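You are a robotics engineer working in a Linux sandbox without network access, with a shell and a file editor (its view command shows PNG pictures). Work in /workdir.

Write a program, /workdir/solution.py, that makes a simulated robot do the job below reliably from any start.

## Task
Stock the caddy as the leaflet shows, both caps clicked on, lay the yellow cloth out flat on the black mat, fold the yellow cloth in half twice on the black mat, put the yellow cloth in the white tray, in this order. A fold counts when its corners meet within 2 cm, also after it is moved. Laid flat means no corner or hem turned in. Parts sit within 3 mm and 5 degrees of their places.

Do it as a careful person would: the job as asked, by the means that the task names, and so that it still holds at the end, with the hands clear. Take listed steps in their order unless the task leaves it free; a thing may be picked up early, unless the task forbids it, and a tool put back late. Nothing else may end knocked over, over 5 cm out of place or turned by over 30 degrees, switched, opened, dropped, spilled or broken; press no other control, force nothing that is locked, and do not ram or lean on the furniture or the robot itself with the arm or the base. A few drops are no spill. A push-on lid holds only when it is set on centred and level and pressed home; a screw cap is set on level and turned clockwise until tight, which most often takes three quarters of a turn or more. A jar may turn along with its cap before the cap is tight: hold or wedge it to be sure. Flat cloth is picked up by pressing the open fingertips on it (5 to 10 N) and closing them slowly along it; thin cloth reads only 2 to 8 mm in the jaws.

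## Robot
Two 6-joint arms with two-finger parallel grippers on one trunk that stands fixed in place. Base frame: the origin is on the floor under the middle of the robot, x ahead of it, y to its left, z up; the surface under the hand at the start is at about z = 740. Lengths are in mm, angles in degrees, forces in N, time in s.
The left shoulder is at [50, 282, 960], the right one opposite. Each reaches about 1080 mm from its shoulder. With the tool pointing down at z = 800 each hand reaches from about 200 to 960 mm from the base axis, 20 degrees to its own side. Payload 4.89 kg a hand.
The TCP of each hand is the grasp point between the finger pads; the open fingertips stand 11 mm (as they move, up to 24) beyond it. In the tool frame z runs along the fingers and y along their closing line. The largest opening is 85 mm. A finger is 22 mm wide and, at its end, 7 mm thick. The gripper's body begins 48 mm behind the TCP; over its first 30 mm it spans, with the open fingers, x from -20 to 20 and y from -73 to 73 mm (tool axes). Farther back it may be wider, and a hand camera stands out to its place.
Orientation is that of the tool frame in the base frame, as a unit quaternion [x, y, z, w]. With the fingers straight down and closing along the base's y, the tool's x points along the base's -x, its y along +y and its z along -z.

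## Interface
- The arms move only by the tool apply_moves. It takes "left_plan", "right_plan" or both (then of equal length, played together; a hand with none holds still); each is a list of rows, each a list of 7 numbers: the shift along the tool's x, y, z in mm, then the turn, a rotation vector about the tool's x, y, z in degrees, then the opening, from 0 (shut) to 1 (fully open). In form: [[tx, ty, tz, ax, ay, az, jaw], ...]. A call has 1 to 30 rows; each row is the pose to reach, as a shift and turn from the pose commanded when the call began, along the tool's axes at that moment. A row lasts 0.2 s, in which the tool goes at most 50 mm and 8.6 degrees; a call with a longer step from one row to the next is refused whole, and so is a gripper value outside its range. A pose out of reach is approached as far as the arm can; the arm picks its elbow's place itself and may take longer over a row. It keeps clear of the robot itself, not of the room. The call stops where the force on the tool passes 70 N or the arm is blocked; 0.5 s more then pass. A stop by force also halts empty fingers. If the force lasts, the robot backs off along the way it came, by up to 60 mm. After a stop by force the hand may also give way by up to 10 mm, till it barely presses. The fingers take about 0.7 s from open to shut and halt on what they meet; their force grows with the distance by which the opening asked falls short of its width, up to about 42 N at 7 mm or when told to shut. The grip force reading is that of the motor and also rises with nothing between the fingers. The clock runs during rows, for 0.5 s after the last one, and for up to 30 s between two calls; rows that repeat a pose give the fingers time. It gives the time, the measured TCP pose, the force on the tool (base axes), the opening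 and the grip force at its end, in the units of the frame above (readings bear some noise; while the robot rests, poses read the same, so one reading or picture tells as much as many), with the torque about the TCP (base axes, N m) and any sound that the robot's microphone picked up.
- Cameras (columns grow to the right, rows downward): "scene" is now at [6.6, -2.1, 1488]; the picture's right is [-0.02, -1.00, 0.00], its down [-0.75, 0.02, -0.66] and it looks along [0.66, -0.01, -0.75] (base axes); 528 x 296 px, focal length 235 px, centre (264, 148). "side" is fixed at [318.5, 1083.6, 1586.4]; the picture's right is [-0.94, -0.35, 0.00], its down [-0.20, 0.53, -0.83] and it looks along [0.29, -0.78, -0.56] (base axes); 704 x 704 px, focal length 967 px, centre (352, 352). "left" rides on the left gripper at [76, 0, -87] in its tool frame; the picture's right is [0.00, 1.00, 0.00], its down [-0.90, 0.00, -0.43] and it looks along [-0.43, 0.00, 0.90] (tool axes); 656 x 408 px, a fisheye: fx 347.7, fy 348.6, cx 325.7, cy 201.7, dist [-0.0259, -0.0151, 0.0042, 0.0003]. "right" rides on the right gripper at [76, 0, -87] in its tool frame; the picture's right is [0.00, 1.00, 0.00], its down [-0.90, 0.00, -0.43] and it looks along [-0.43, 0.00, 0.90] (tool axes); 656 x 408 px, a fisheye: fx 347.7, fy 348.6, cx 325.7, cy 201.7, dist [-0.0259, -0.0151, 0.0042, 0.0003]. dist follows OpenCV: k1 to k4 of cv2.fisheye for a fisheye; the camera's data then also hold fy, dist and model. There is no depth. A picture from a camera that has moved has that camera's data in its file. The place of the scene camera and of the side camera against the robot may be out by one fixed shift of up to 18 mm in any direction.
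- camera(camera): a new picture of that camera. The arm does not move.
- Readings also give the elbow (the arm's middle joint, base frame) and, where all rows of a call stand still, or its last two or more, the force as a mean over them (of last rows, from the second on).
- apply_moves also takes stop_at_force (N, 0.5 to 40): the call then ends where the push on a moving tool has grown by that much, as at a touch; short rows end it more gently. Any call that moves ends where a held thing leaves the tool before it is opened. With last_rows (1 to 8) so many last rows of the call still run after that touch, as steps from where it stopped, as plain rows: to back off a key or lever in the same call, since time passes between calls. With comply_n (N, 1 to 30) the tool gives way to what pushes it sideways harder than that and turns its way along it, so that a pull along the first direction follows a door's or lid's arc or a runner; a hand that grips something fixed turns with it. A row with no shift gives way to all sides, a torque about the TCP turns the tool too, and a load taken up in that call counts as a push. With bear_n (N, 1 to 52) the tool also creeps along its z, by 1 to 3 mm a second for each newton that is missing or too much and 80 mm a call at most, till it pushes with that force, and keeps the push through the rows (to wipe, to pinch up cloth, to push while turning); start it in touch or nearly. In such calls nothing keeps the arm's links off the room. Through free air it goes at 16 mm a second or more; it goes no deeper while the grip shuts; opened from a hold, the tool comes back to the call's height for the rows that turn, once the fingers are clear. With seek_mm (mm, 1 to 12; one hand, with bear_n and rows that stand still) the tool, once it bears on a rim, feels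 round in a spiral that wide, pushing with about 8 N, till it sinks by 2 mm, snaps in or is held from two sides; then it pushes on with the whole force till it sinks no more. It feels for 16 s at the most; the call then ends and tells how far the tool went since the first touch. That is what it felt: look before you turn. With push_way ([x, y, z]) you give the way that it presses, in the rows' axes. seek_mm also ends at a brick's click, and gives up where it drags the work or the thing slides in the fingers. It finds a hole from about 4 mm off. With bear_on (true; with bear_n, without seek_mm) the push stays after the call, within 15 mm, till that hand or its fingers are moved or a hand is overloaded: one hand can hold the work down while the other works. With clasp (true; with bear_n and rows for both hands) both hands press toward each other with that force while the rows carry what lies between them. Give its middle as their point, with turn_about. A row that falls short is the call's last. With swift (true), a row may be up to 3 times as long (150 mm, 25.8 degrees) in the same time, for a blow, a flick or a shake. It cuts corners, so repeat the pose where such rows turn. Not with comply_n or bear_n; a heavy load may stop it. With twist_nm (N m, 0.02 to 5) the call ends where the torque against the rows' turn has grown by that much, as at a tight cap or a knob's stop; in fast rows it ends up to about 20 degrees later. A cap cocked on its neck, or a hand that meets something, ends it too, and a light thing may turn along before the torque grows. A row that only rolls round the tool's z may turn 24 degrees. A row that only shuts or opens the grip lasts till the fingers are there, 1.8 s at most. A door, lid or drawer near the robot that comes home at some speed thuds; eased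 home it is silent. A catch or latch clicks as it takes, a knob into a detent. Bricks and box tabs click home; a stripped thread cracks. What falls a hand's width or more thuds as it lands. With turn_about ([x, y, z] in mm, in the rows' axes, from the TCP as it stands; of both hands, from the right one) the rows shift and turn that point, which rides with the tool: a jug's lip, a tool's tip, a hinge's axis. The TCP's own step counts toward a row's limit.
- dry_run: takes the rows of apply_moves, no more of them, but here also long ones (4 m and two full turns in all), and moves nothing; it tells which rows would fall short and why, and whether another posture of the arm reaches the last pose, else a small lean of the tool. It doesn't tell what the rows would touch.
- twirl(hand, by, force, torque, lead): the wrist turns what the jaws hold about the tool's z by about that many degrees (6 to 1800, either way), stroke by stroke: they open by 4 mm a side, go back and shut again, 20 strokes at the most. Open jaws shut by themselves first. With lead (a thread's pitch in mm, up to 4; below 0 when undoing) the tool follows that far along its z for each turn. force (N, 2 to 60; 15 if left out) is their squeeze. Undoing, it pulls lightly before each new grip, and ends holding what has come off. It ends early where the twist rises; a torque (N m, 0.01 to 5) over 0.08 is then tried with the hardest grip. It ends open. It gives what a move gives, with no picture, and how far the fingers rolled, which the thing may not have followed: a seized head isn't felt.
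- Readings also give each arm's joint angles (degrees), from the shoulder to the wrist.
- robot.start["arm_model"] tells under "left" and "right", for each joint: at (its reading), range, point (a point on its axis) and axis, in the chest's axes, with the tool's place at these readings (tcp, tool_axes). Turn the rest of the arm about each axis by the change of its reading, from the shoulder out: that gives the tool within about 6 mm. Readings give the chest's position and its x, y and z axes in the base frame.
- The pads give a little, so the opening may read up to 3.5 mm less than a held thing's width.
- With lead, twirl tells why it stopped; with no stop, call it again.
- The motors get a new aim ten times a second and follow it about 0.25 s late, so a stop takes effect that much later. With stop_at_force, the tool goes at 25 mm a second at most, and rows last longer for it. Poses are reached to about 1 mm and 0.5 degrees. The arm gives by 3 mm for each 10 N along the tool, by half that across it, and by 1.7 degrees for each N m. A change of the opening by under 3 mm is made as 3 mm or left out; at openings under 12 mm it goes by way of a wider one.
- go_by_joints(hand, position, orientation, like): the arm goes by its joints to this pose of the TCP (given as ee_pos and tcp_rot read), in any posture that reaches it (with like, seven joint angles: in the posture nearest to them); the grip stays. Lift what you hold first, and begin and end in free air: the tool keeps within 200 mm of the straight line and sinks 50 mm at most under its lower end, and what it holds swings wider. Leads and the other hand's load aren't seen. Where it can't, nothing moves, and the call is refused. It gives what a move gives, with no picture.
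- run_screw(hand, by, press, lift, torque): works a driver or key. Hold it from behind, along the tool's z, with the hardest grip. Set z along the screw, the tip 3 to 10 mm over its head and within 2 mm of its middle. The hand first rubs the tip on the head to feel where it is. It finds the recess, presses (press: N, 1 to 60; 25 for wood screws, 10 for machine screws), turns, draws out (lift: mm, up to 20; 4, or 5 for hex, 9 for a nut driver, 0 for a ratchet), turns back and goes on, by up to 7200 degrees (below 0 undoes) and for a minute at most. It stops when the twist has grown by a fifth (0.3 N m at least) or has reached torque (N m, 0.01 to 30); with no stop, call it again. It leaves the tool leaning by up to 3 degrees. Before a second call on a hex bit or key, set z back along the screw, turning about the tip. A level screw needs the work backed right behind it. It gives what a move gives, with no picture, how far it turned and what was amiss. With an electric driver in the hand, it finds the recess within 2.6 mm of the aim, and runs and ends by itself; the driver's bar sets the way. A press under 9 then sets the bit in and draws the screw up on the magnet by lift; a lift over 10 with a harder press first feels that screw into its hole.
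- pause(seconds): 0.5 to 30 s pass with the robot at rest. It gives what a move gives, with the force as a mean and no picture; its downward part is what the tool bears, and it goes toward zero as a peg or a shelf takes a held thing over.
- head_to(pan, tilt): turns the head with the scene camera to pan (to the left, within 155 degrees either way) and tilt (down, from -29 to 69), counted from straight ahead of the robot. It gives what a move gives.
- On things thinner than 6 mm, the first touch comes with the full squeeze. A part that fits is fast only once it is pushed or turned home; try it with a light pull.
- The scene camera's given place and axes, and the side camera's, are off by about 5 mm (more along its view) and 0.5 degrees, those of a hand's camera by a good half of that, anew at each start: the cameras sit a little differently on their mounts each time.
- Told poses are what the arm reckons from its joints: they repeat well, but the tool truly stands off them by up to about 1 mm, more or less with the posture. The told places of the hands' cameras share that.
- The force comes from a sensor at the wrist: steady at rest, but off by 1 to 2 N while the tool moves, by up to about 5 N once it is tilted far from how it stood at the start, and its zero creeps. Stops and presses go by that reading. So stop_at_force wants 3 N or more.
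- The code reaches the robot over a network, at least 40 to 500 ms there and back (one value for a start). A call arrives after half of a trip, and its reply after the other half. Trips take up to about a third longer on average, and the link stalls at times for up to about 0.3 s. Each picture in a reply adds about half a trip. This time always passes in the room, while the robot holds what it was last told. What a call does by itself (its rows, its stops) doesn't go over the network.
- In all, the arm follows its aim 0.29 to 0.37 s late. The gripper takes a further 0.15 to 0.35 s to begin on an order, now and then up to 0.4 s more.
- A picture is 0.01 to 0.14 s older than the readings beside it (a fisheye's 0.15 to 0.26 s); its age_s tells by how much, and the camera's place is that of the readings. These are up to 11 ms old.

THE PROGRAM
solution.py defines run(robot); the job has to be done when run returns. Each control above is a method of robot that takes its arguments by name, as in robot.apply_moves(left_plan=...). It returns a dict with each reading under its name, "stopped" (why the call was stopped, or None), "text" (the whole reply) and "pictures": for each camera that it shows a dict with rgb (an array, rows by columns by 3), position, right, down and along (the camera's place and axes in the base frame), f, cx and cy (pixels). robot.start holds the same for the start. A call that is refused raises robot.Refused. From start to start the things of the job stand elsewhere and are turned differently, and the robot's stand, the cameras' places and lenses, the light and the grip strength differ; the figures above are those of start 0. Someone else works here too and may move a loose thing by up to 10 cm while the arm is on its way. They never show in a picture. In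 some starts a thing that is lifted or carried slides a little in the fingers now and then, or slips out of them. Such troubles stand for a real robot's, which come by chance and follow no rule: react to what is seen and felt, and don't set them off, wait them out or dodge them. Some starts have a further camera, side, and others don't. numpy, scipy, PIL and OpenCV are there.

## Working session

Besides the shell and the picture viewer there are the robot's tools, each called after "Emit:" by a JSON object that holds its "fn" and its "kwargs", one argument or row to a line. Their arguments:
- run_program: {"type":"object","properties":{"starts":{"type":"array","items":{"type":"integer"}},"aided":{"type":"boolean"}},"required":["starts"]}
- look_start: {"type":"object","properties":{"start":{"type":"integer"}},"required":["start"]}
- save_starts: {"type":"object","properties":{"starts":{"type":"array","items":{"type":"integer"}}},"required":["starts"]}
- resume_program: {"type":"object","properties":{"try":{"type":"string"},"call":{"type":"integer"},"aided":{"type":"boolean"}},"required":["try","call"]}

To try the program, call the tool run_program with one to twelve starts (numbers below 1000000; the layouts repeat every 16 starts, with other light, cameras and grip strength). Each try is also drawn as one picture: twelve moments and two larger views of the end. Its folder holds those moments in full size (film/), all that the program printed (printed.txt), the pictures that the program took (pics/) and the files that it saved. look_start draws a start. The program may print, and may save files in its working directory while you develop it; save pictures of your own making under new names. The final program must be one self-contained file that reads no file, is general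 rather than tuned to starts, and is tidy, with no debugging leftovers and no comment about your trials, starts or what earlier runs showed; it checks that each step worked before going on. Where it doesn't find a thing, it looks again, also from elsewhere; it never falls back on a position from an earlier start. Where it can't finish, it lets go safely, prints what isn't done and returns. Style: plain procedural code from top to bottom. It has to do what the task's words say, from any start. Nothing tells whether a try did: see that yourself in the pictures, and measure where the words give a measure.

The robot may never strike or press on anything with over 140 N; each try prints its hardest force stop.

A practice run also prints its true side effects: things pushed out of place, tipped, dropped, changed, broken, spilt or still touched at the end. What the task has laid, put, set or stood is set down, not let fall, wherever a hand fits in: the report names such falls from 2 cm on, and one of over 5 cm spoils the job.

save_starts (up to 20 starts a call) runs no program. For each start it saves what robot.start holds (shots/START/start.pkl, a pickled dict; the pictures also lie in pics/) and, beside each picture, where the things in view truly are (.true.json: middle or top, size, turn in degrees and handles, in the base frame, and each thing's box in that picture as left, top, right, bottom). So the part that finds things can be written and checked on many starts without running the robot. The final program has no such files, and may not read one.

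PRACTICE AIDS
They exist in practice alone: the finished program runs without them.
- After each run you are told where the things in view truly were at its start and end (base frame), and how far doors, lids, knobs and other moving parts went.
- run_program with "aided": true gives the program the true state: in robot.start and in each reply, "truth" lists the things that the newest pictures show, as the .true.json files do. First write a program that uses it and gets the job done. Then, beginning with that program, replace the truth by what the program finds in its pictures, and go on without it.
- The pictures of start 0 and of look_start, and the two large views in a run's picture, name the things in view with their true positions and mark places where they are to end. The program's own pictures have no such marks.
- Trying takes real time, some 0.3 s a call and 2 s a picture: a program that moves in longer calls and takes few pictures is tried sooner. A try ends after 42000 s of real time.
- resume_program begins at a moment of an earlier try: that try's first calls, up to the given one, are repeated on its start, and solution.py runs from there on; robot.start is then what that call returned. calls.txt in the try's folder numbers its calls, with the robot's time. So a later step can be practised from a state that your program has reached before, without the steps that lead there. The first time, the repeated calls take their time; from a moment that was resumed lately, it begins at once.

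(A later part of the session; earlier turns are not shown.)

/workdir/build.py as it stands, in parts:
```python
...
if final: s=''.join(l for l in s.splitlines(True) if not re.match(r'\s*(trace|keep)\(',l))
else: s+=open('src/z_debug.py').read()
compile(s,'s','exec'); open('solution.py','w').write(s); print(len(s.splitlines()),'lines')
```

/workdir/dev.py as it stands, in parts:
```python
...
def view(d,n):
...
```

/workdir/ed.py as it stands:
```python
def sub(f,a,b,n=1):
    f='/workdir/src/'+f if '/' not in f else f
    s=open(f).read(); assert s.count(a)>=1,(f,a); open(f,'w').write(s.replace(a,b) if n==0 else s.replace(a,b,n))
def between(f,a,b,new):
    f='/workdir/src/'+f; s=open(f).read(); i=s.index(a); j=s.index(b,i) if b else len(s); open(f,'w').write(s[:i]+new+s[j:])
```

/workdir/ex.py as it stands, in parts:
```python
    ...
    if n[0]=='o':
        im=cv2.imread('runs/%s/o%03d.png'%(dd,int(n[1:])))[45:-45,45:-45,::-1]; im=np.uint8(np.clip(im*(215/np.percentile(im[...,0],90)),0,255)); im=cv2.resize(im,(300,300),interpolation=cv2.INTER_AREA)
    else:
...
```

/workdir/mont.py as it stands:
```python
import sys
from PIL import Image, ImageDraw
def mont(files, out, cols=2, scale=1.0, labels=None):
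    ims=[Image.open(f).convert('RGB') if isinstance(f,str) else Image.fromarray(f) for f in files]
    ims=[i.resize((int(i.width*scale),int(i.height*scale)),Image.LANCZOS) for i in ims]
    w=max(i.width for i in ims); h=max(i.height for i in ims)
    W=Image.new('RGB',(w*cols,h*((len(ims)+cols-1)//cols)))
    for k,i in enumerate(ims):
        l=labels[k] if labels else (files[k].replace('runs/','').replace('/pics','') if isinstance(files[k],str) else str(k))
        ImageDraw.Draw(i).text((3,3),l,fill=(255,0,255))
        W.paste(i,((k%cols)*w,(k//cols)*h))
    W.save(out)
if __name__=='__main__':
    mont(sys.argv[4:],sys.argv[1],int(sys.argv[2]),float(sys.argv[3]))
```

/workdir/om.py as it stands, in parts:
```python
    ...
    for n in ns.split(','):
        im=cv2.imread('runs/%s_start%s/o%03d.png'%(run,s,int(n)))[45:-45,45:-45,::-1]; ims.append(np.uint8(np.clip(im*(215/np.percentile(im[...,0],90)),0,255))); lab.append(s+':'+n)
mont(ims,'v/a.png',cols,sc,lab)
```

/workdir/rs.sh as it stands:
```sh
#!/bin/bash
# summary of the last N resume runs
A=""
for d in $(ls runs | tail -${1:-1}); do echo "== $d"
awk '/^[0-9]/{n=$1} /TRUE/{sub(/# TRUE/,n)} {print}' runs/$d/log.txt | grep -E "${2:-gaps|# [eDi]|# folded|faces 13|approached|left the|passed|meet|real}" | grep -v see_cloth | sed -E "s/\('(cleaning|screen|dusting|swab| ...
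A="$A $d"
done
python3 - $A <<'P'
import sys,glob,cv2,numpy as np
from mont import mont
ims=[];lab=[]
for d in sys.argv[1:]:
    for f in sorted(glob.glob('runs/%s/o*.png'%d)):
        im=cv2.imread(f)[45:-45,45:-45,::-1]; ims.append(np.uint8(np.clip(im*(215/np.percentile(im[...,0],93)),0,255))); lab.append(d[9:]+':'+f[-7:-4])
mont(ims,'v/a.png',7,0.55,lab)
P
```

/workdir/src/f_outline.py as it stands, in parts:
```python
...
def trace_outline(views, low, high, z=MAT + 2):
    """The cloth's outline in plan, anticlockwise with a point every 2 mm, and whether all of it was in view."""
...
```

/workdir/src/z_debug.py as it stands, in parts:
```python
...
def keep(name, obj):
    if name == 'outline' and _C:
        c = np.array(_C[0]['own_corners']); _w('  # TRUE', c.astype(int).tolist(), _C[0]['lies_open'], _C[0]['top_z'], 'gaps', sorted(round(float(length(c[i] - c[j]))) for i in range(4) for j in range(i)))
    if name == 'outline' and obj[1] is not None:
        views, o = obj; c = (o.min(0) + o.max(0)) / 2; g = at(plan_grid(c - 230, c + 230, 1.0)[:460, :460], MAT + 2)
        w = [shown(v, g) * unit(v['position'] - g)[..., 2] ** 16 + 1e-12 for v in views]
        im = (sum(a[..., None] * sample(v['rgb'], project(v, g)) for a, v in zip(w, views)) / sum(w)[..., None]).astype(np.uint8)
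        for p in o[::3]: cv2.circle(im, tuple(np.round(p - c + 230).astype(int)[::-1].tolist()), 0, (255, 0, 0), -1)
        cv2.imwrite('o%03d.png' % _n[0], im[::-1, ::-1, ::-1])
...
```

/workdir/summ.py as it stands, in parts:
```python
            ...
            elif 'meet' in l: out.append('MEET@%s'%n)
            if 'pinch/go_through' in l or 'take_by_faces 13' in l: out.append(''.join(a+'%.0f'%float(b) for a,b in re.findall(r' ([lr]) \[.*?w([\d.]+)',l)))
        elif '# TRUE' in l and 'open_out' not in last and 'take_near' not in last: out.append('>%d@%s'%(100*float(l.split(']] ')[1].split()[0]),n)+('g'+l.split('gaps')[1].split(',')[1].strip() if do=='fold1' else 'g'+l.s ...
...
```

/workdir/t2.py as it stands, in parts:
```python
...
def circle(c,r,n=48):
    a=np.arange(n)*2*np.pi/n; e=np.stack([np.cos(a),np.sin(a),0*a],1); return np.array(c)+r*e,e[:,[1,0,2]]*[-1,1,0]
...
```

View /workdir/v/a.png

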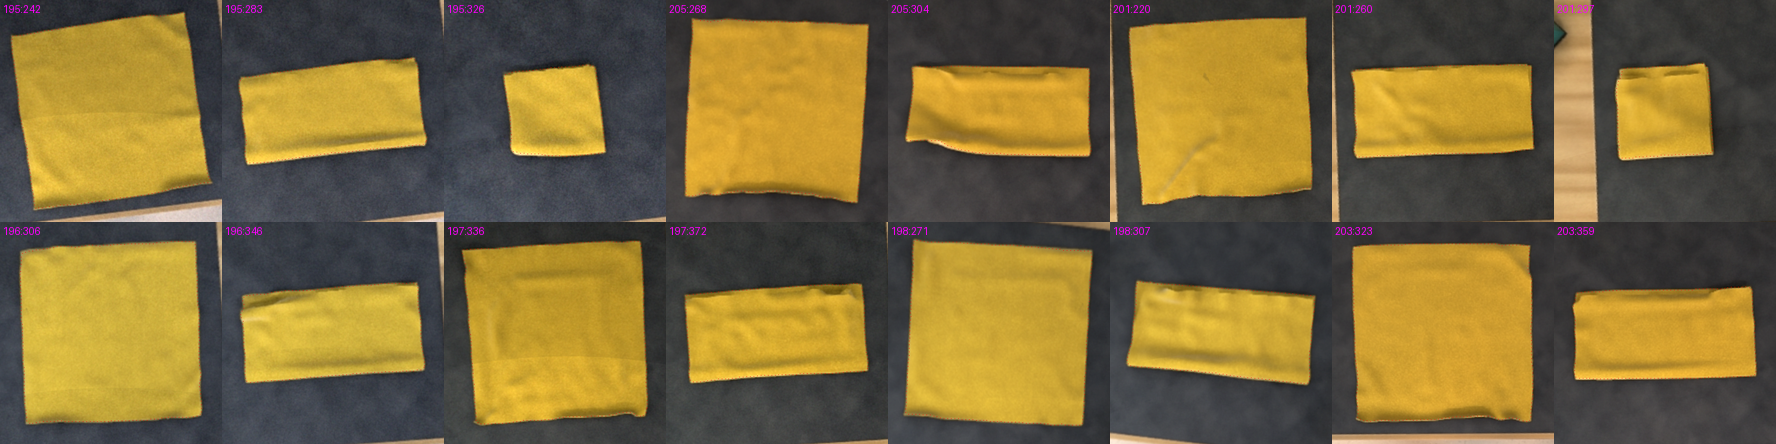

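```bash
cd /workdir && cat > oc.py <<'E'
# outline pictures with true corners and grips marked: oc.py RUN cols scale start:from-to ...
import sys,re,glob,cv2,numpy as np
from mont import mont
run,cols,sc=sys.argv[1],int(sys.argv[2]),float(sys.argv[3]); ims=[];lab=[]
for a in sys.argv[4:]:
    s,r=a.split(':'); lo,hi=map(int,r.split('-')); d='runs/%s_start%s'%(run,s)
    L=open(d+'/log.txt').read().splitlines(); n=0; cur=None
    import pickle,dev
    for i,l in enumerate(L):
        if l[0].isdigit(): n=int(l.split()[0])
        if not lo<=n<=hi: continue
        if '# TRUE' in l:
            c=np.array(eval(l[l.index('[['):l.index(']]')+2]))
            f=d+'/o%03d.png'%n; im=cv2.imread(f)
            if im is None: continue
            m=re.search(r'CENTRE (\S+) (\S+)',l)
            if m: mid=np.array([float(m[1]),float(m[2])])
            else:
                ns=[n]+([n-2] if 'see_cloth' in L[i-2] else []); vs=[dev.view(d[5:],k) for k in ns]; o,_=dev.trace_outline(vs,np.array([200,-650.]),np.array([1200,450.])); mid=(o.min(0)+o.max(0))/2
            im=np.uint8(np.clip(im[...,::-1]*(215/np.percentile(im[...,2],93)),0,255)).copy()
            px=lambda p,mid=mid:(int(229-(p[1]-mid[1])),int(229-(p[0]-mid[0])))
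            for k,p in enumerate(c): cv2.circle(im,px(p),5,[(255,0,0),(0,255,0),(60,120,255),(255,255,255)][k],-1)
            ims.append(im); lab.append('%s:%d'%(s,n)); cur=(im,px)
        if cur and 'pinch/go_through' in l:
            for p in re.findall(r' [lr] (\[.*?\])',l): cv2.drawMarker(cur[0],cur[1](eval(p)),(255,0,255),cv2.MARKER_CROSS,16,2)
mont([i[15:-15,30:-30] for i in ims],'v/a.png',cols,sc,lab)
E
python3 - <<'E'
from ed import *
sub('z_debug.py',"_C[0]['top_z'], 'gaps'","_C[0]['top_z'], 'CENTRE', *((obj[1].min(0) + obj[1].max(0)) / 2 if obj[1] is not None else (0, 0)), 'gaps'")
E
sed -i 's/s\/take_at_edge.\/\//s\/take_at_edge.\/\/; s\/CENTRE [^ ]* [^ ]* \/\//' rs.sh
python3 oc.py 058 8 0.55 193:150-289 194:150-311 192:185-312 206:150-284 197:150-316
```

```text
(no output)
```

View /workdir/v/a.png

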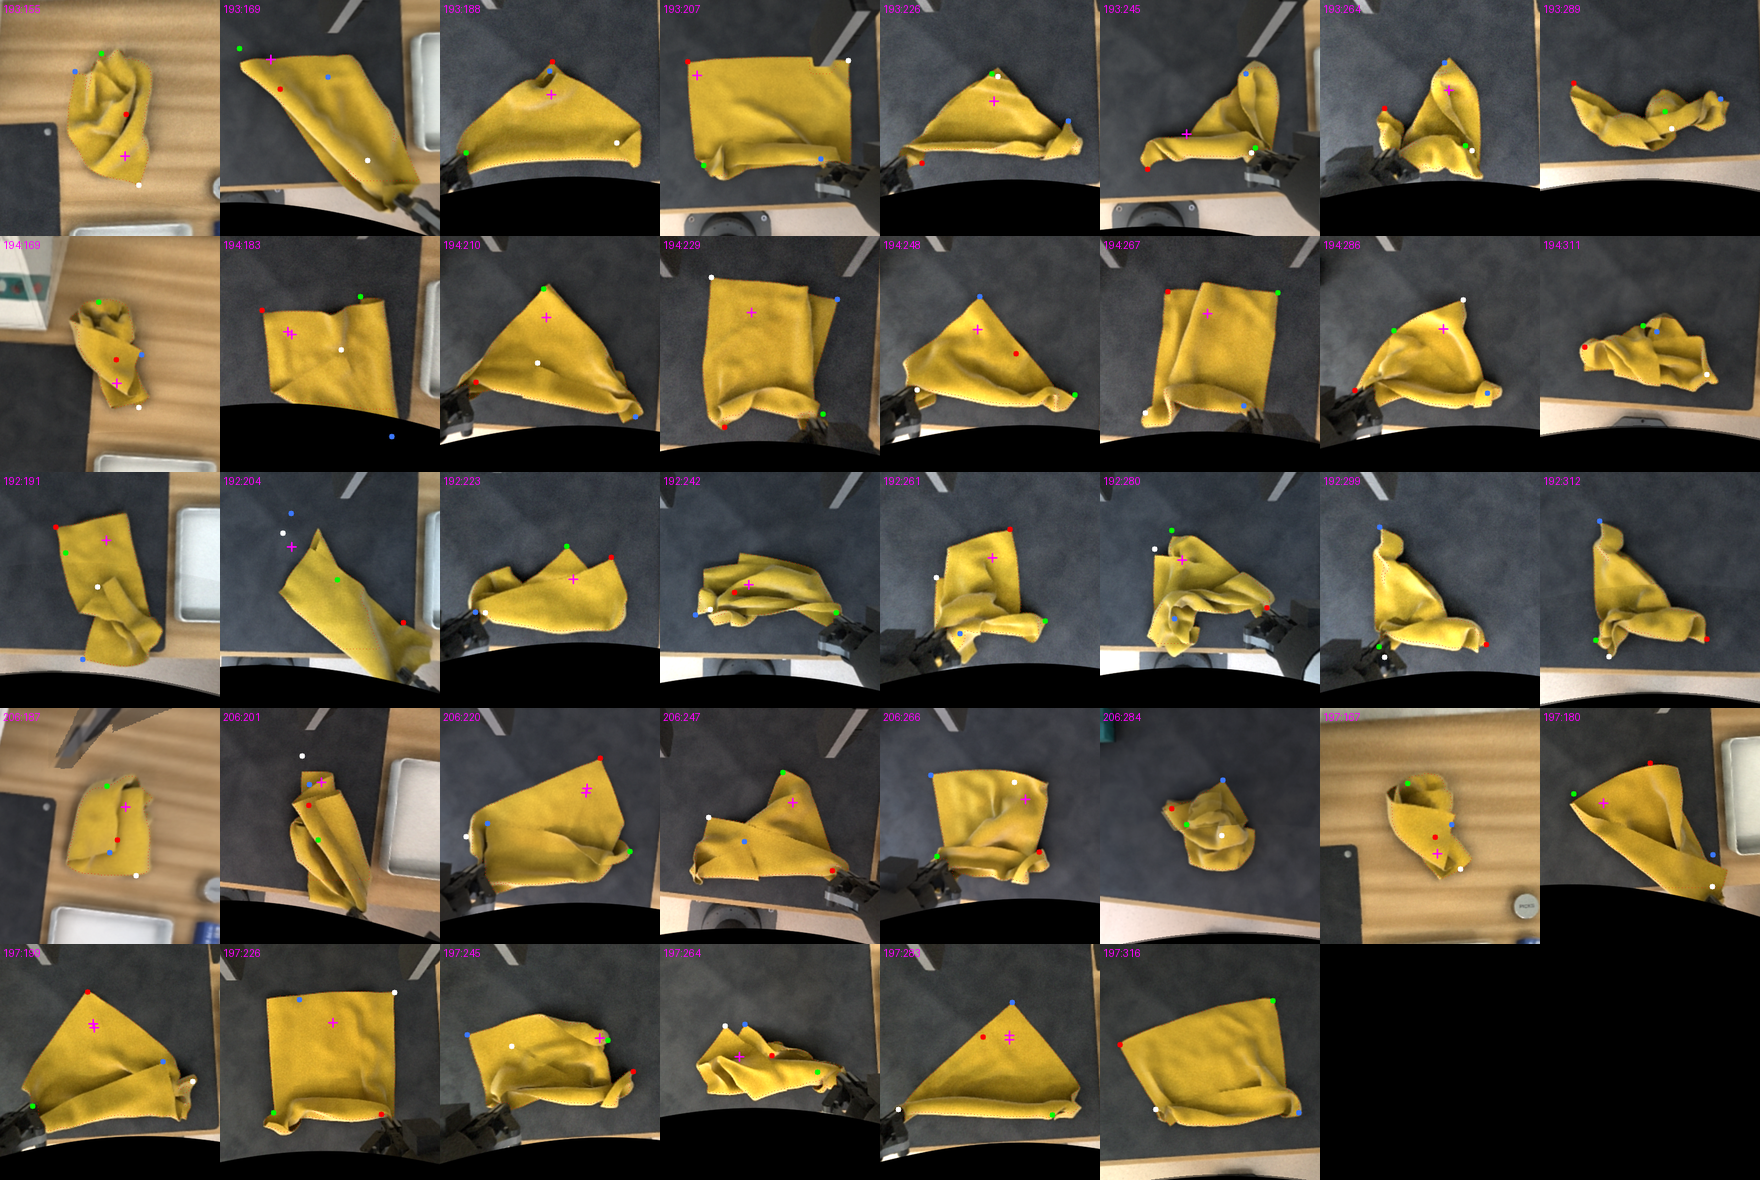

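```bash
cd /workdir && ls && wc -l src/* && cat src/a_head.py src/b_motion.py
```

```text
M17.pkl
build.py
crop.py
dev.py
e.sh
ed.py
ex.py
fake.py
kin.py
lg.sh
lib0.py
lst.py
m0.npy
mk.py
mont.py
oc.py
om.py
pics
pk.py
pst.py
rs.sh
runs
sh.sh
shots
solution.py
src
src_old1
src_old2
src_old3
src_old4
start0
summ.py
sv.py
t1.py
t10.py
t11.py
t12.py
t13.py
t14.py
t15.py
t16.py
t17.py
t2.py
t3.py
t4.py
t5.py
t6.py
t7.py
t8.py
t9.py
top.py
tr.py
v
x_cloth.py
x_drop.py
x_e1.py
x_edge.py
x_flip.py
x_lib.py
x_mid.py
x_p2.py
x_tmp.py
  100 src/a_head.py
   79 src/b_motion.py
  274 src/c_vision.py
  152 src/d_parts.py
  348 src/e_caddy.py
  158 src/f_outline.py
  151 src/g_handle.py
  166 src/h_spread.py
  208 src/i_fold.py
   17 src/x_main.py
   54 src/z_debug.py
 1707 total
"""Stock the cleaning caddy, then lay the yellow cloth flat, fold it twice and put it in the tray."""
import cv2
import numpy as np
from scipy.optimize import least_squares
from scipy.spatial.transform import Rotation

TABLE = 740.0
MAT = 742.0
UP = np.array([0.0, 0.0, 1.0])
HANDS = ("left", "right")
SIDE = {"left": 1, "right": -1}
ARM_BASE = {hand: np.array([60.0, 420.0 * side]) for hand, side in SIDE.items()}
WRIST_OFFSET = 133.0
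FULL = 85.0  # widest opening of the jaws
CAMERA = np.array([76.0, 0.0, -87.0])  # place of a hand's camera in its tool frame

now = {}    # the latest readings
asked = {}  # the opening last asked of each hand, mm
mount = {}  # how each hand's camera sits off its told place: shift in mm, turn in degrees
neutral = {}  # the mat's colour in each hand's camera, which all other colours are judged against


class Stuck(Exception):
    """A step of the job can't be finished."""


# ---------------------------------------------------------------- geometry

def unit(v):
    v = np.asarray(v, float)
    return v / np.maximum(np.linalg.norm(v, axis=-1, keepdims=True), 1e-9)


def length(v):
    return np.linalg.norm(v, axis=-1)


def heading(v):
    return np.degrees(np.arctan2(v[1], v[0]))


def toward(angle):
    a = np.radians(angle)
    return np.stack([np.cos(a), np.sin(a)], -1)


def wrap(angle, period=360):
    return (angle + period / 2) % period - period / 2


def at(xy, z):
    """Points with the given plan position at height z."""
    xy = np.asarray(xy, float)[..., :2]
    return np.concatenate([xy, np.broadcast_to(z, xy.shape[:-1])[..., None]], -1)


def turn(rotvec):
    return Rotation.from_rotvec(np.array(rotvec, float), degrees=True).as_matrix()


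def rotvec(matrix):
    return Rotation.from_matrix(matrix).as_rotvec(degrees=True)


def swing(a, b):
    """The shortest turn that takes direction a to direction b."""
    axis = np.cross(a, b)
    return turn(unit(axis) * np.degrees(np.arctan2(length(axis), np.dot(a, b))))


def down(yaw, pitch=0.0):
    """Tool pointing down. Its camera looks toward yaw, and a negative pitch leans the fingers that way."""
    return turn(UP * yaw) @ turn([0, pitch, 0]) @ np.diag([-1.0, 1.0, -1.0])


def middle_yaw(hand, place):
    """The yaw at which the wrist is in the middle of its range when the tool points down at this place."""
    out = np.asarray(place)[:2] - ARM_BASE[hand]
    return heading(out) + SIDE[hand] * np.degrees(np.arcsin(min(1, WRIST_OFFSET / length(out))))


def lean_and_yaw(hand, place, axes):
    lean = swing(-UP, axes[:, 2])
    middle = middle_yaw(hand, place)
    return np.r_[rotvec(lean), middle + wrap(heading(-(lean.T @ axes)[:, 0]) - middle)]


def overreach(hand, place, pointing=-UP):
    """By how much a place of the TCP, with the fingers pointing this way, is out of reach."""
    return length(place - 265 * (pointing + UP) - at(ARM_BASE[hand], 670)) - 912


def tip(opening):
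    """How far the fingertips stand beyond the TCP."""
    return np.sqrt(57.15 ** 2 - (opening / 2 - 5.8) ** 2) - 32.8


def ramp(value, zero, one):
    return np.clip((value - zero) / (one - zero), 0, 1)


# ---------------------------------------------------------------- moving

def pose(hand, readings=now):
    return np.array(readings[hand + "_ee_pos"], float), Rotation.from_quat(readings[hand + "_tcp_rot"]).as_matrix()


def note(reply):
    now.clear()
    now.update(reply)


def fell_short(reply):
    return any("approached as far" in key for key in reply)


def as_rows(path, place, axes):
    return [[*map(float, (p - place) @ axes), *map(float, rotvec(axes.T @ a)), float(w / FULL)] for p, a, w in path]


def play(robot, paths, **options):
    """Run one path of (place, axes, opening) a hand. True if it ran to its end."""
    for first in range(0, len(next(iter(paths.values()))), 30):
        plans = {hand + "_plan": as_rows(path[first:first + 30], *(path[first - 1][:2] if first else pose(hand)))
                 for hand, path in paths.items()}
        asked.update({hand: path[:first + 30][-1][2] for hand, path in paths.items()})
        note(robot.apply_moves(**plans, **options))
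        if now["stopped"] or fell_short(now):
            return False
    return True


def go_through(robot, ways, step=45, ease=1, settle=0, **options):
    """Take each hand through its list of goals (place, axes, opening); what is None or left out stays as it is."""
    knots, openings = {}, dict(asked)
    for hand, goals in ways.items():
        state = [*pose(hand), asked[hand]]
        knots[hand] = []
        for goal in [(), *goals]:
            state = [old if new is None else new for old, new in zip(state, (*goal, None, None, None))]
            knots[hand].append(np.r_[state[0], lean_and_yaw(hand, *state[:2])])
        openings[hand] = state[2]
    spans = np.diff(list(knots.values()), axis=1)
    rows = np.maximum(length(spans[..., :3]) / step, (length(spans[..., 3:6]) + np.abs(spans[..., 6])) / 8.2).max(0)
    times = np.r_[0, np.cumsum(rows + 1e-6)]
    count = int(np.ceil(times[-1]))
    ticks = times[-1] * np.r_[np.cumsum(np.convolve(np.ones(count) / count, np.ones(ease) / ease)), np.ones(settle)]
    paths = {}
    for hand in ways:
        states = np.transpose([np.interp(ticks, times, column) for column in np.transpose(knots[hand])])
        paths[hand] = [(v[:3], turn(v[3:6]) @ down(v[6]), openings[hand]) for v in states]
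    return play(robot, paths, **options)


def go_all(robot, goals, **options):
    return go_through(robot, {hand: [goal] for hand, goal in goals.items()}, **options)


def go(robot, hand, place=None, axes=None, opening=None, **options):
    return go_all(robot, {hand: (place, axes, opening)}, **options)


def shift(robot, hand, by, **options):
    return go(robot, hand, pose(hand)[0] + by, **options)


def rise(robot, hands, z, **options):
    low = {hand: (at(pose(hand)[0], z),) for hand in hands if pose(hand)[0][2] < z - 3}
    return not low or go_all(robot, low, **options)


def jaws(robot, hands, opening):
    return play(robot, {hand: [(*pose(hand), opening)] for hand in hands})


def park(robot, hands):
    rise(robot, hands, 900)
    go_all(robot, {hand: ([430, 440 * SIDE[hand], 1000], down(0), FULL) for hand in hands})
```

```bash
cd /workdir && cat src/f_outline.py src/g_handle.py
```

```text
# ---------------------------------------------------------------- seeing the cloth

CLOTH = 290.0  # the length of its sides


def left_of(v):
    return np.stack([-v[..., 1], v[..., 0]], -1)


def area_of(outline):
    return cv2.contourArea(np.float32(outline), True)


def depth_in(outline, point):
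    """How far a point lies inside an outline; negative outside."""
    return cv2.pointPolygonTest(np.float32(outline), (float(point[0]), float(point[1])), True)


def trace_outline(views, low, high, z=MAT + 2):
    """The cloth's outline in plan, anticlockwise with a point every 2 mm, and whether all of it was in view."""
    grid = at(plan_grid(low, high, 1.5), z)
    seen = sum(shown(view, grid) for view in views)
    weights = [shown(view, grid) * unit(view["position"] - grid)[..., 2] ** 16 for view in views]
    yellow = sum(w * colour_at(view, "yellow", grid) for w, view in zip(weights, views)) / (sum(weights) + 1e-12)
    blobs = cv2.findContours(np.uint8(cv2.GaussianBlur(yellow, (0, 0), 0.7).T > 0.5), cv2.RETR_EXTERNAL, cv2.CHAIN_APPROX_NONE)[0]
    cells = max(blobs, key=cv2.contourArea)[:, 0] if blobs else None
    if cells is None or cv2.contourArea(cells) < 900:
        return None, False
    whole = (cv2.erode(np.uint8(seen > 0.5), np.ones((7, 7)))[tuple(cells.T)] == 0).sum() < 4
    points = np.mean([np.roll(grid[tuple(cells.T)][:, :2], k, 0) for k in (-1, 0, 1)], 0)
    points = points if area_of(points) > 0 else points[::-1]
    along = np.r_[0, np.cumsum(length(np.diff(points, axis=0)))]
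    return np.transpose([np.interp(np.arange(0, along[-1], 2), along, column) for column in points.T]), whole


def see_cloth(robot, mat, hand="right"):
    """The cloth's outline, from as many views as it takes to see all of it."""
    views, outline = [], None
    for x, y, pitch in ((-170, 50 * SIDE[hand], 5), (-10, 70 * SIDE[hand], 0), (50, -330, -12), (-170, -330, 5), (-60, 150, -10)):
        if hand == "right" or y > -200:
            rise(robot, [hand], 900)
            views.append(look_from(robot, hand, at(on_mat(mat, x, y), 1170), 0, pitch))
            outline, whole = trace_outline(views, mat[0][:2] - [330, 600], mat[0][:2] + [560, 450])
            if whole and len(views) > 1:
                break
    if outline is None:
        raise Stuck("the yellow cloth was not found")
    trace("outline", len(views), whole, area_of(outline) / CLOTH ** 2, in_mat(mat, outline).min(0), in_mat(mat, outline).max(0))
    keep("outline", (views, outline))
    return outline


def corners_of(outline):
    """The outline's sharp corners: their index, place, the ways of the sides before and after, and their angle."""
    before, after = np.roll(outline, 18, 0) - outline, np.roll(outline, -18, 0) - outline
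    angles = (heading(before.T) - heading(after.T)) % 360
    sharpest = angles <= np.min([np.roll(angles, k) for k in range(-12, 13)], 0)
    corners = []
    for i in np.flatnonzero(sharpest & (angles < 128)):
        sides = [outline[(i + way * np.arange(6, 31)) % len(outline)] for way in (-1, 1)]
        back, ahead = (unit(side[-8:].mean(0) - side[:8].mean(0)) for side in sides)
        corners.append(dict(index=i, place=outline[i], back=back, ahead=ahead, angle=(heading(back) - heading(ahead)) % 360))
    return corners


def stretch_of(outline, first, last):
    return outline[np.arange(first, first + (last - first) % len(outline) + 1) % len(outline)]


def bow_of(points):
    """How far a stretch of outline strays from the straight line between its ends."""
    return np.abs((points - points[0]) @ left_of(unit(points[-1] - points[0]))).max()


def whole_hems(outline):
    """The stretches of the outline that look like a whole hem: their two corners, and how far they are from perfect."""
    corners, hems = corners_of(outline), []
    for a, b in zip(corners, corners[1:] + corners[:1]):
        span = length(b["place"] - a["place"])
        if CLOTH - 50 < span < CLOTH + 14:
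            bow = bow_of(stretch_of(outline, a["index"], b["index"]))
            flaw = abs(span - CLOTH) / 40 + bow / 30 + (abs(a["angle"] - 90) + abs(b["angle"] - 90)) / 40
            if flaw < 2.2:
                hems.append((a, b, flaw))
    return hems


def quad_of(outline):
    """The corners, anticlockwise, of the four-sided figure whose sides best follow the outline."""
    corners = cv2.boxPoints(cv2.minAreaRect(np.float32(outline))).astype(float)
    corners = corners if area_of(corners) > 0 else corners[::-1]
    ends = [length(outline - corner).argmin() for corner in corners]
    lines = []
    for k in range(4):
        side = stretch_of(outline, ends[k], ends[(k + 1) % 4])
        if len(side) < 20:
            return corners
        way, point = cv2.fitLine(np.float32(side[4:-4]), cv2.DIST_HUBER, 0, 0.01, 0.01).reshape(2, 2)
        lines.append(np.r_[left_of(way), -left_of(way) @ point])
    meets = np.cross(np.roll(lines, 1, 0), lines)
    return meets[:, :2] / meets[:, 2:] if np.abs(meets[:, 2]).min() > 0.5 else corners


def quad_toward(outline, way):
    """The outline's four corners, anticlockwise, beginning with the two that lie farthest back along a way."""
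    quad = quad_of(outline)
    return np.roll(quad, -((quad + np.roll(quad, -1, 0)) @ way).argmin(), 0)


def sides_of(quad):
    return length(np.roll(quad, -1, 0) - quad)


def nearest_on(outline, point):
    return outline[length(outline - point).argmin()]


def turned_in(outline):
    """Where corners and hems fall short of the outline's four-sided figure: how far, the place, and the way outward."""
    quad, flaws = quad_of(outline), []
    for a, b in zip(quad, np.roll(quad, -1, 0)):
        flaws.append((-depth_in(outline, a), a, unit(a - quad.mean(0))))
        worst = min(np.linspace(a, b, 21)[4:-4], key=lambda point: depth_in(outline, point))
        flaws.append((-depth_in(outline, worst), worst, left_of(unit(a - b))))
    trace("flat?", area_of(outline) / CLOTH ** 2, sides_of(quad), np.array([flaw[0] for flaw in flaws[1::2]]), np.array([flaw[0] for flaw in flaws[::2]]))
    return [flaw for flaw in flaws if flaw[0] > 10]


def on_the_mat(mat, outline):
    return outside_box(in_mat(mat, outline), *MAT_HALF).max() < -3


def lies_flat(outline):
    """Whether the whole cloth is spread out, with no corner or hem turned in."""
    return area_of(outline) > 0.96 * CLOTH ** 2 and sides_of(quad_of(outline)).min() > CLOTH - 10 and not turned_in(outline)


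def lies_folded(outline, folds):
    """Whether the outline is that of the cloth folded in half so often. Layers that are askew make it too large."""
    quad = quad_of(outline)
    halves = CLOTH / 2 + 3
    surplus = np.sort(sides_of(quad)) - [halves, halves, *[CLOTH if folds == 1 else halves] * 2]
    ragged = max(abs(depth_in(quad, point)) for point in outline)
    blunt = max(-depth_in(outline, corner) for corner in quad)
    trace("folded?", folds, surplus, ragged, blunt)
    return -12 < surplus.min() and surplus.max() < 14 and ragged < 12 and blunt < 16


def still_there(view, outline, place):
    """Whether the cloth near a place still lies as the outline has it."""
    spots = plan_grid(place[:2] - 70, place[:2] + 71, 10).reshape(-1, 2)
    depths = np.array([depth_in(outline, spot) for spot in spots])
    telling = (np.abs(depths) > 12) & (shown(view, at(spots, MAT)) > 0.9)
    agree = ((colour_at(view, "yellow", at(spots, MAT)) > 0.4) == (depths > 0))[telling]
    trace("still there", agree.mean(), len(agree))
    return agree.sum() >= 0.8 * len(agree)


# ---------------------------------------------------------------- handling the cloth

TRAY_HALF = 102.5
TRAY_RIM = 764.0
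BITE = 32.0  # how much of a hem is gathered into the jaws


def tray_pattern(xy):
    out = outside_box(xy, TRAY_HALF, TRAY_HALF)
    return np.where((out > -30) & (out < 12), -np.sign(out), 0)


def tray_in(views, near):
    """The middle of the tray's rim and its axes, or None if the views don't show it near that place."""
    spot, yaw, score = match_plan(views, "white", TRAY_RIM, near - 280, near + 280, tray_pattern, 170, range(-44, 46, 2), 3)
    trace("tray", spot, yaw, score)
    return (at(spot, TRAY_RIM), turn(UP * yaw)) if score > 0.5 else None


def find_tray(robot, mat):
    for x, y in ((-70, -365), (-130, -440), (20, -300)):
        spot = on_mat(mat, x, y)
        for _ in range(2):
            rise(robot, ["right"], 900)
            tray = tray_in([look_from(robot, "right", at(spot, 1120), 0, 22)], spot)
            if tray is None:
                break
            if length(tray[0][:2] - spot) < 50:
                return tray
            spot = tray[0][:2]
    raise Stuck("the white tray was not found")


def off_caddy(room, points):
    return outside_box(in_mat(room["caddy"], points), *CADDY_HALF)


def awkwardness(room, hand, points):
    """How far points lie out of a hand's reach, off the table or too near to what stands on it."""
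    x, y = in_mat(room["mat"], points).T
    off_rim = np.abs(outside_box(in_mat(room["tray"], points), TRAY_HALF, TRAY_HALF))
    limits = [overreach(hand, at(points, 840)), -MAT_HALF[0] + 12 - x, x - np.where(y > -330, 220, 300), -480 - y,
              4 * (30 - off_rim), 4 * (60 - off_caddy(room, points))]
    return np.maximum(limits, 0).sum(0)


def fingertips(hand):
    place, axes = pose(hand)
    return place + axes[:, 2] * tip(0)


def tips_at(point, yaw, lean=(0.0, 0.0)):
    """The pose with the shut fingertips at a point and the hand leaning toward lean, whose length is in degrees."""
    axes = turn(at(left_of(np.asarray(lean, float)), 0)) @ down(yaw)
    return point - axes[:, 2] * tip(0), axes


def grip_at(room, anchor, outward, liked=50):
    """A way to set the fingers on the cloth: the inner one at anchor, the outer one outward of it, and the yaw."""
    yaw = liked + wrap(heading(outward) + 90 - liked, 180)
    room_for_camera = [off_caddy(room, anchor + 20 * outward + side * CAMERA[0] * toward(yaw)) for side in (-1, 1)]
    return anchor, outward, yaw + 180 * (room_for_camera[0] < min(35, room_for_camera[1]))


def stance(grip, opening, z, drop):
    """The goal that has the inner fingertip over the grip's anchor at height z, and the outer one lower by drop."""
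    anchor, outward, yaw = grip
    axes = tips_at(np.zeros(3), yaw, outward * np.degrees(drop / max(opening + 7, 23)))[1]
    return at(anchor, z) - axes[:, 2] * tip(opening) + axes[:, 1] * np.sign(axes[:2, 1] @ outward) * opening / 2, axes, opening


def hover(robot, grips, opening, drop):
    """Bring the fingers down to just over the cloth. True if nothing was in the way."""
    high = 900 if any(length(pose(hand)[0][:2] - grip[0]) > 90 for hand, grip in grips.items()) else 830
    rise(robot, grips, high)
    ways = {hand: [stance(grip, opening, z, drop) for z in (high - 25, high - 35, MAT + 50)] for hand, grip in grips.items()}
    if not go_through(robot, ways, settle=1):
        return False
    go_all(robot, {hand: stance(grip, opening, MAT + 12, drop) for hand, grip in grips.items()}, step=5, stop_at_force=6)
    return all(pose(hand)[0][2] - tip(opening) < MAT + 18 for hand in grips)


def press_cloth(robot, hands, force):
    """Bear on the cloth till the fingertips have flattened it and sink no further."""
    for rows in (9, 4, 4, 4, 4):
        before = {hand: pose(hand)[0][2] for hand in hands}
        play(robot, {hand: [(*pose(hand), asked[hand])] * rows for hand in hands}, bear_n=force)
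        if all(before[hand] - pose(hand)[0][2] < 0.6 and now[hand + "_force"][2] > force / 2 for hand in hands):
            break


def work_fingers(robot, grips, openings, drop):
    """Press the fingers on the cloth and take them through these openings, while the inner ones stay in their places."""
    first = openings[0]
    press_cloth(robot, grips, 7)
    levels = {hand: pose(hand)[0][2] - stance(grip, first, 0, drop)[0][2] for hand, grip in grips.items()}
    trace("levels", np.array(list(levels.values())) - MAT)
    play(robot, {hand: [stance(grip, opening, levels[hand], drop) for opening in openings] for hand, grip in grips.items()}, bear_n=7)


def has_cloth(hand):
    return asked[hand] == 0 and now[hand + "_width"] > 0.4


def pinch(robot, outline, grips, opening=BITE + 10, drop=0.5):
    """Gather the cloth outward of each anchor into the jaws. True if all hands then hold it."""
    todo = grips
    for _ in range(2):
        if not hover(robot, todo, opening, drop):
            return False
        if todo is grips and not all(still_there(look(robot, hand), outline, grip[0]) for hand, grip in grips.items()):
            return False
        work_fingers(robot, todo, [*np.linspace(opening, 12, int(opening / 6)), 0, 0, 0, 0], drop)
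        go_all(robot, {hand: (pose(hand)[0] + 12 * UP,) for hand in todo}, step=5)
        keep("shot", [look(robot, hand) for hand in todo])
        todo = {hand: (anchor - 8 * outward, outward, yaw) for hand, (anchor, outward, yaw) in todo.items() if not has_cloth(hand)}
        opening += 12
        if not todo:
            break
    return all(has_cloth(hand) for hand in grips)


def lift_off(robot, hands, z=830):
    """Raise open hands clear of the cloth. Cloth that drops off a finger stops the move, which is then taken up again."""
    for _ in range(3):
        if rise(robot, hands, z, step=20):
            break


def through(stations):
    """The way of each hand through stations that give the goals of both."""
    return {hand: [station[hand] for station in stations] for hand in HANDS}


def carry(robot, ways, **options):
    """Take the cloth through way points. True if the hands got there and still hold it."""
    return go_through(robot, ways, **options) and all(has_cloth(hand) for hand in ways)


def leave_cloth(robot, mat, hands):
    """Bring whatever cloth these hands hold down to the table, open them and lift them clear."""
    holding = [hand for hand in hands if has_cloth(hand)]
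    if holding:
        over_table = {hand: pose(hand)[0] + mat[1][:, 0] * max(0, -195 - in_mat(mat, fingertips(hand))[0]) for hand in holding}
        go_all(robot, {hand: (at(place, min(place[2], 860)),) for hand, place in over_table.items()}, ease=2)
        go_all(robot, {hand: (at(place, min(place[2], 790)),) for hand, place in over_table.items()}, step=5, stop_at_force=5)
    if any(asked[hand] == 0 for hand in hands):
        jaws(robot, hands, 50)
    lift_off(robot, hands, 900)
```

```bash
cd /workdir && cat src/h_spread.py
```

```text
# ---------------------------------------------------------------- laying the cloth out

def inward_at(outline, point):
    inward = unit(outline[length(outline - point) < 70].mean(0) - point)
    return inward if depth_in(outline, point + 40 * inward) > 8 else unit(outline.mean(0) - point)


def take_tip(robot, room, outline, hand, merit, liked=50, skip=0):
    """Pinch the top layer behind that point of the outline which has the most merit and is not awkward to get at.

    skip: how many of the best points to pass over.
    """
    inward = np.array([inward_at(outline, point) for point in outline])
    awkward = awkwardness(room, hand, outline + (V["tip"] - 40) * inward)
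    merit = merit - 3 * awkward
    for _ in range(skip):
        merit[length(outline - outline[merit.argmax()]) < 40] -= 150
    best = merit.argmax()
    trace("tip", in_mat(room["mat"], outline[best]), awkward[best])
    grip = grip_at(room, outline[best] + V["tip"] * inward[best], -inward[best], liked)
    return awkward[best] < 25 and pinch(robot, outline, {hand: grip}, 40, 0.3)


def lay_train(robot, mat):
    """Let the cloth hang from the right hand and drag it across the mat, so that it trails out straight."""
    far, near = on_mat(mat, 165, 50), on_mat(mat, -235, -200)
    lean = -45 * unit(far - ARM_BASE["right"])
    lift = [(at(pose("right")[0], 930) + at(lean, 0),), tips_at(at(on_mat(mat, 60, -120), MAT + 390), 0, lean),
            tips_at(at(far, MAT + 370), -40, lean)]
    drag = [tips_at(at((far + near) / 2, MAT + 130), -40), tips_at(at(near, MAT + 45), -40)]
    return carry(robot, {"right": lift}, step=35, ease=5, settle=2) and carry(robot, {"right": drag}, ease=2)


def between_hands(room, span, yaw, x, z, lean=0.0):
    """Poses of both hands, side by side over the mat and leaning toward the robot."""
    mat, ahead = room["mat"], room["mat"][1][:2, 0]
    return {hand: tips_at(at(on_mat(mat, x, room["middle"][1] + side * span / 2), MAT + z), heading(ahead) - side * yaw, -lean * ahead)
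            for hand, side in SIDE.items()}


def span_now():
    return length(fingertips("left") - fingertips("right"))


def carry_between(robot, room, span, yaw, stations, **options):
    return carry(robot, through([between_hands(room, span, yaw, *station) for station in stations]), **options)


def hang_between(robot, room, yaw):
    """Lift the cloth by both hands and swing it round till it hangs across the mat."""
    left, right = fingertips("left"), fingertips("right")
    first, last = heading(left - right), heading(room["mat"][1][:, 1])
    yaws = {hand: lean_and_yaw(hand, *pose(hand))[3] for hand in HANDS}
    ways = {hand: [] for hand in HANDS}
    for share, z in ((0, 70), (0.25, 180), (0.5, 250), (0.75, 300), (1, 320)):
        middle = (1 - share) * (left + right)[:2] / 2 + share * on_mat(room["mat"], *room["middle"])
        across = toward(first + share * wrap(last - first)) * (span_now() / 2 - 8 * np.sin(np.pi * share))
        for hand, side in SIDE.items():
            ways[hand].append(tips_at(at(middle + side * across, MAT + z), (1 - share) * yaws[hand] + share * (last - 90 - side * yaw)))
    return carry(robot, ways, step=35, ease=4)


def drag_between(robot, room):
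    """Draw the hanging cloth out, slacken it so that it forms no rope, and drag it over the mat toward the robot."""
    carry_between(robot, room, 330, 0, [(room["middle"][0], 320)], step=4, stop_at_force=3)
    keep("shot", robot.camera(camera="scene"))
    span = np.interp(span_now(), [0, 250, 330], [-10, 240, 285])
    trace("span", span_now())
    stations = [(170, 310, 20), (170, 240, 20), (50, 70), (-150, 45)]
    return all(has_cloth(hand) for hand in HANDS) and carry_between(robot, room, span, 0, stations, ease=3)


def open_out(robot, room):
    """From the right hand's hold on any part of the cloth, go hand over hand till it lies open enough to show a hem.

    What trails farthest behind the hands is a corner. Behind two opposite corners it is a neighbour of both,
    and behind two neighbours a whole hem trails.
    """
    mat = room["mat"]
    if not lay_train(robot, mat):
        return
    for k, (hand, holder) in enumerate([HANDS, HANDS[::-1]] * 3):
        go(robot, hand, opening=FULL, settle=1)
        view = look_from(robot, hand, at(on_mat(mat, 10, room["middle"][1] * (k > 0) + 35 * SIDE[hand] - 20), 1130), 0, 22)
        outline, _ = trace_outline([view], mat[0][:2] - [220, 300], mat[0][:2] + [280, 280])
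        keep("outline", ([view], outline))
        if outline is None or (k > 0 and any(in_mat(mat, [a["place"], b["place"]])[:, 0].min() > -30 for a, b, _ in whole_hems(outline))):
            return
        apart = length(outline - fingertips(holder)[:2])
        merit = apart if k == 0 else in_mat(mat, outline)[:, 0] - np.maximum(apart - CLOTH + 10, 0)
        if not (apart.max() > 180 and take_tip(robot, room, outline, hand, merit - 1e4 * (apart < 170), -70 * SIDE[hand])
                and hang_between(robot, room, 0) and drag_between(robot, room)):
            return
        leave_cloth(robot, mat, [holder])


def lay_down(robot, room):
    """Lay the cloth that hangs by a hem down toward the robot, and sweep that hem out flat."""
    near, far = room["middle"][0] - CLOTH / 2, room["middle"][0] + CLOTH / 2
    stations = [(far + 45, 310, 20), (far + 45, 280, 20), (near + 80, 45), (near + 30, 7)]
    if carry_between(robot, room, span_now(), 90, stations, ease=3):
        jaws(robot, HANDS, 50)
        sweep = [room["mat"][1] @ step for step in ((0, 0, -3), (-62, 0, -3), (-66, 0, 30))]
        go_through(robot, {hand: [(pose(hand)[0] + step,) for step in sweep] for hand in HANDS}, step=12)


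def hem_grips(room, outline, left, right, outward, margins):
    """Grips for both hands, back to back, on the hem between two corners."""
    along = unit(left - right)
    points = left - margins[0] * along, right + margins[1] * along
    return {hand: grip_at(room, nearest_on(outline, point) - BITE * outward, outward, heading(-SIDE[hand] * along))
            for hand, point in zip(HANDS, points)}


def handy(room, grips):
    return all(awkwardness(room, hand, grip[0] + 20 * grip[1]) < 8 for hand, grip in grips.items())


def best_hem(room, outline):
    """Grips on the hem that promises most. The far one is liked best, for laying by it turns what is tucked under up."""
    if area_of(outline) > 0.88 * CLOTH ** 2:
        quad = quad_of(outline)
        short = [max(0, -depth_in(outline, corner)) for corner in quad]
        hems = [(quad[k - 1], quad[k], 1.3 * short[k - 1], 1.3 * short[k], (short[k - 1] + short[k]) / 80) for k in range(4)]
    else:
        hems = [(a["place"], b["place"], 0, 0, flaw) for a, b, flaw in whole_hems(outline)]
    choices = []
    for a, b, short_a, short_b, flaw in hems:
        outward = left_of(unit(a - b))
        for left, right, shorts in ((a, b, (short_a, short_b)), (b, a, (short_b, short_a))):
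            grips = hem_grips(room, outline, left, right, outward, np.clip(shorts, V["margin"], 60))
            if -5 < heading(left - right) < 130 and handy(room, grips):
                choices.append((flaw - 0.5 * outward[0], grips))
    trace("hems", [round(float(hem[-1]), 2) for hem in hems], [round(float(choice[0]), 2) for choice in choices])
    return min(choices, key=lambda choice: choice[0])[1] if choices else None


def spread_cloth(robot, room, outline):
    """Work on the cloth till it lies flat on the mat. Gives its outline."""
    starts, lays_left = 0, 3 * (area_of(outline) > 0.6 * CLOTH ** 2)
    for _ in range(40):
        if lies_flat(outline) and on_the_mat(room["mat"], outline):
            return outline
        grips = best_hem(room, outline) if lays_left and area_of(outline) > 0.4 * CLOTH ** 2 else None
        if grips:
            trace("DO hem")
            if pinch(robot, outline, grips) and hang_between(robot, room, 90):
                lay_down(robot, room)
            outline = stand_back(robot, room["mat"])
            lays_left = (lays_left - 1) * (area_of(outline) > 0.6 * CLOTH ** 2)
        else:
            trace("DO open")
            if take_tip(robot, room, outline, "right", length(outline - outline.mean(0)), skip=starts % 3):
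                open_out(robot, room)
            outline = stand_back(robot, room["mat"])
            starts, lays_left = starts + 1, 5
    raise Stuck("the cloth could not be laid out flat")


def stand_back(robot, mat):
    """Let go of the cloth and see how it lies."""
    leave_cloth(robot, mat, HANDS)
    park(robot, ["left"])
    return see_cloth(robot, mat)
```

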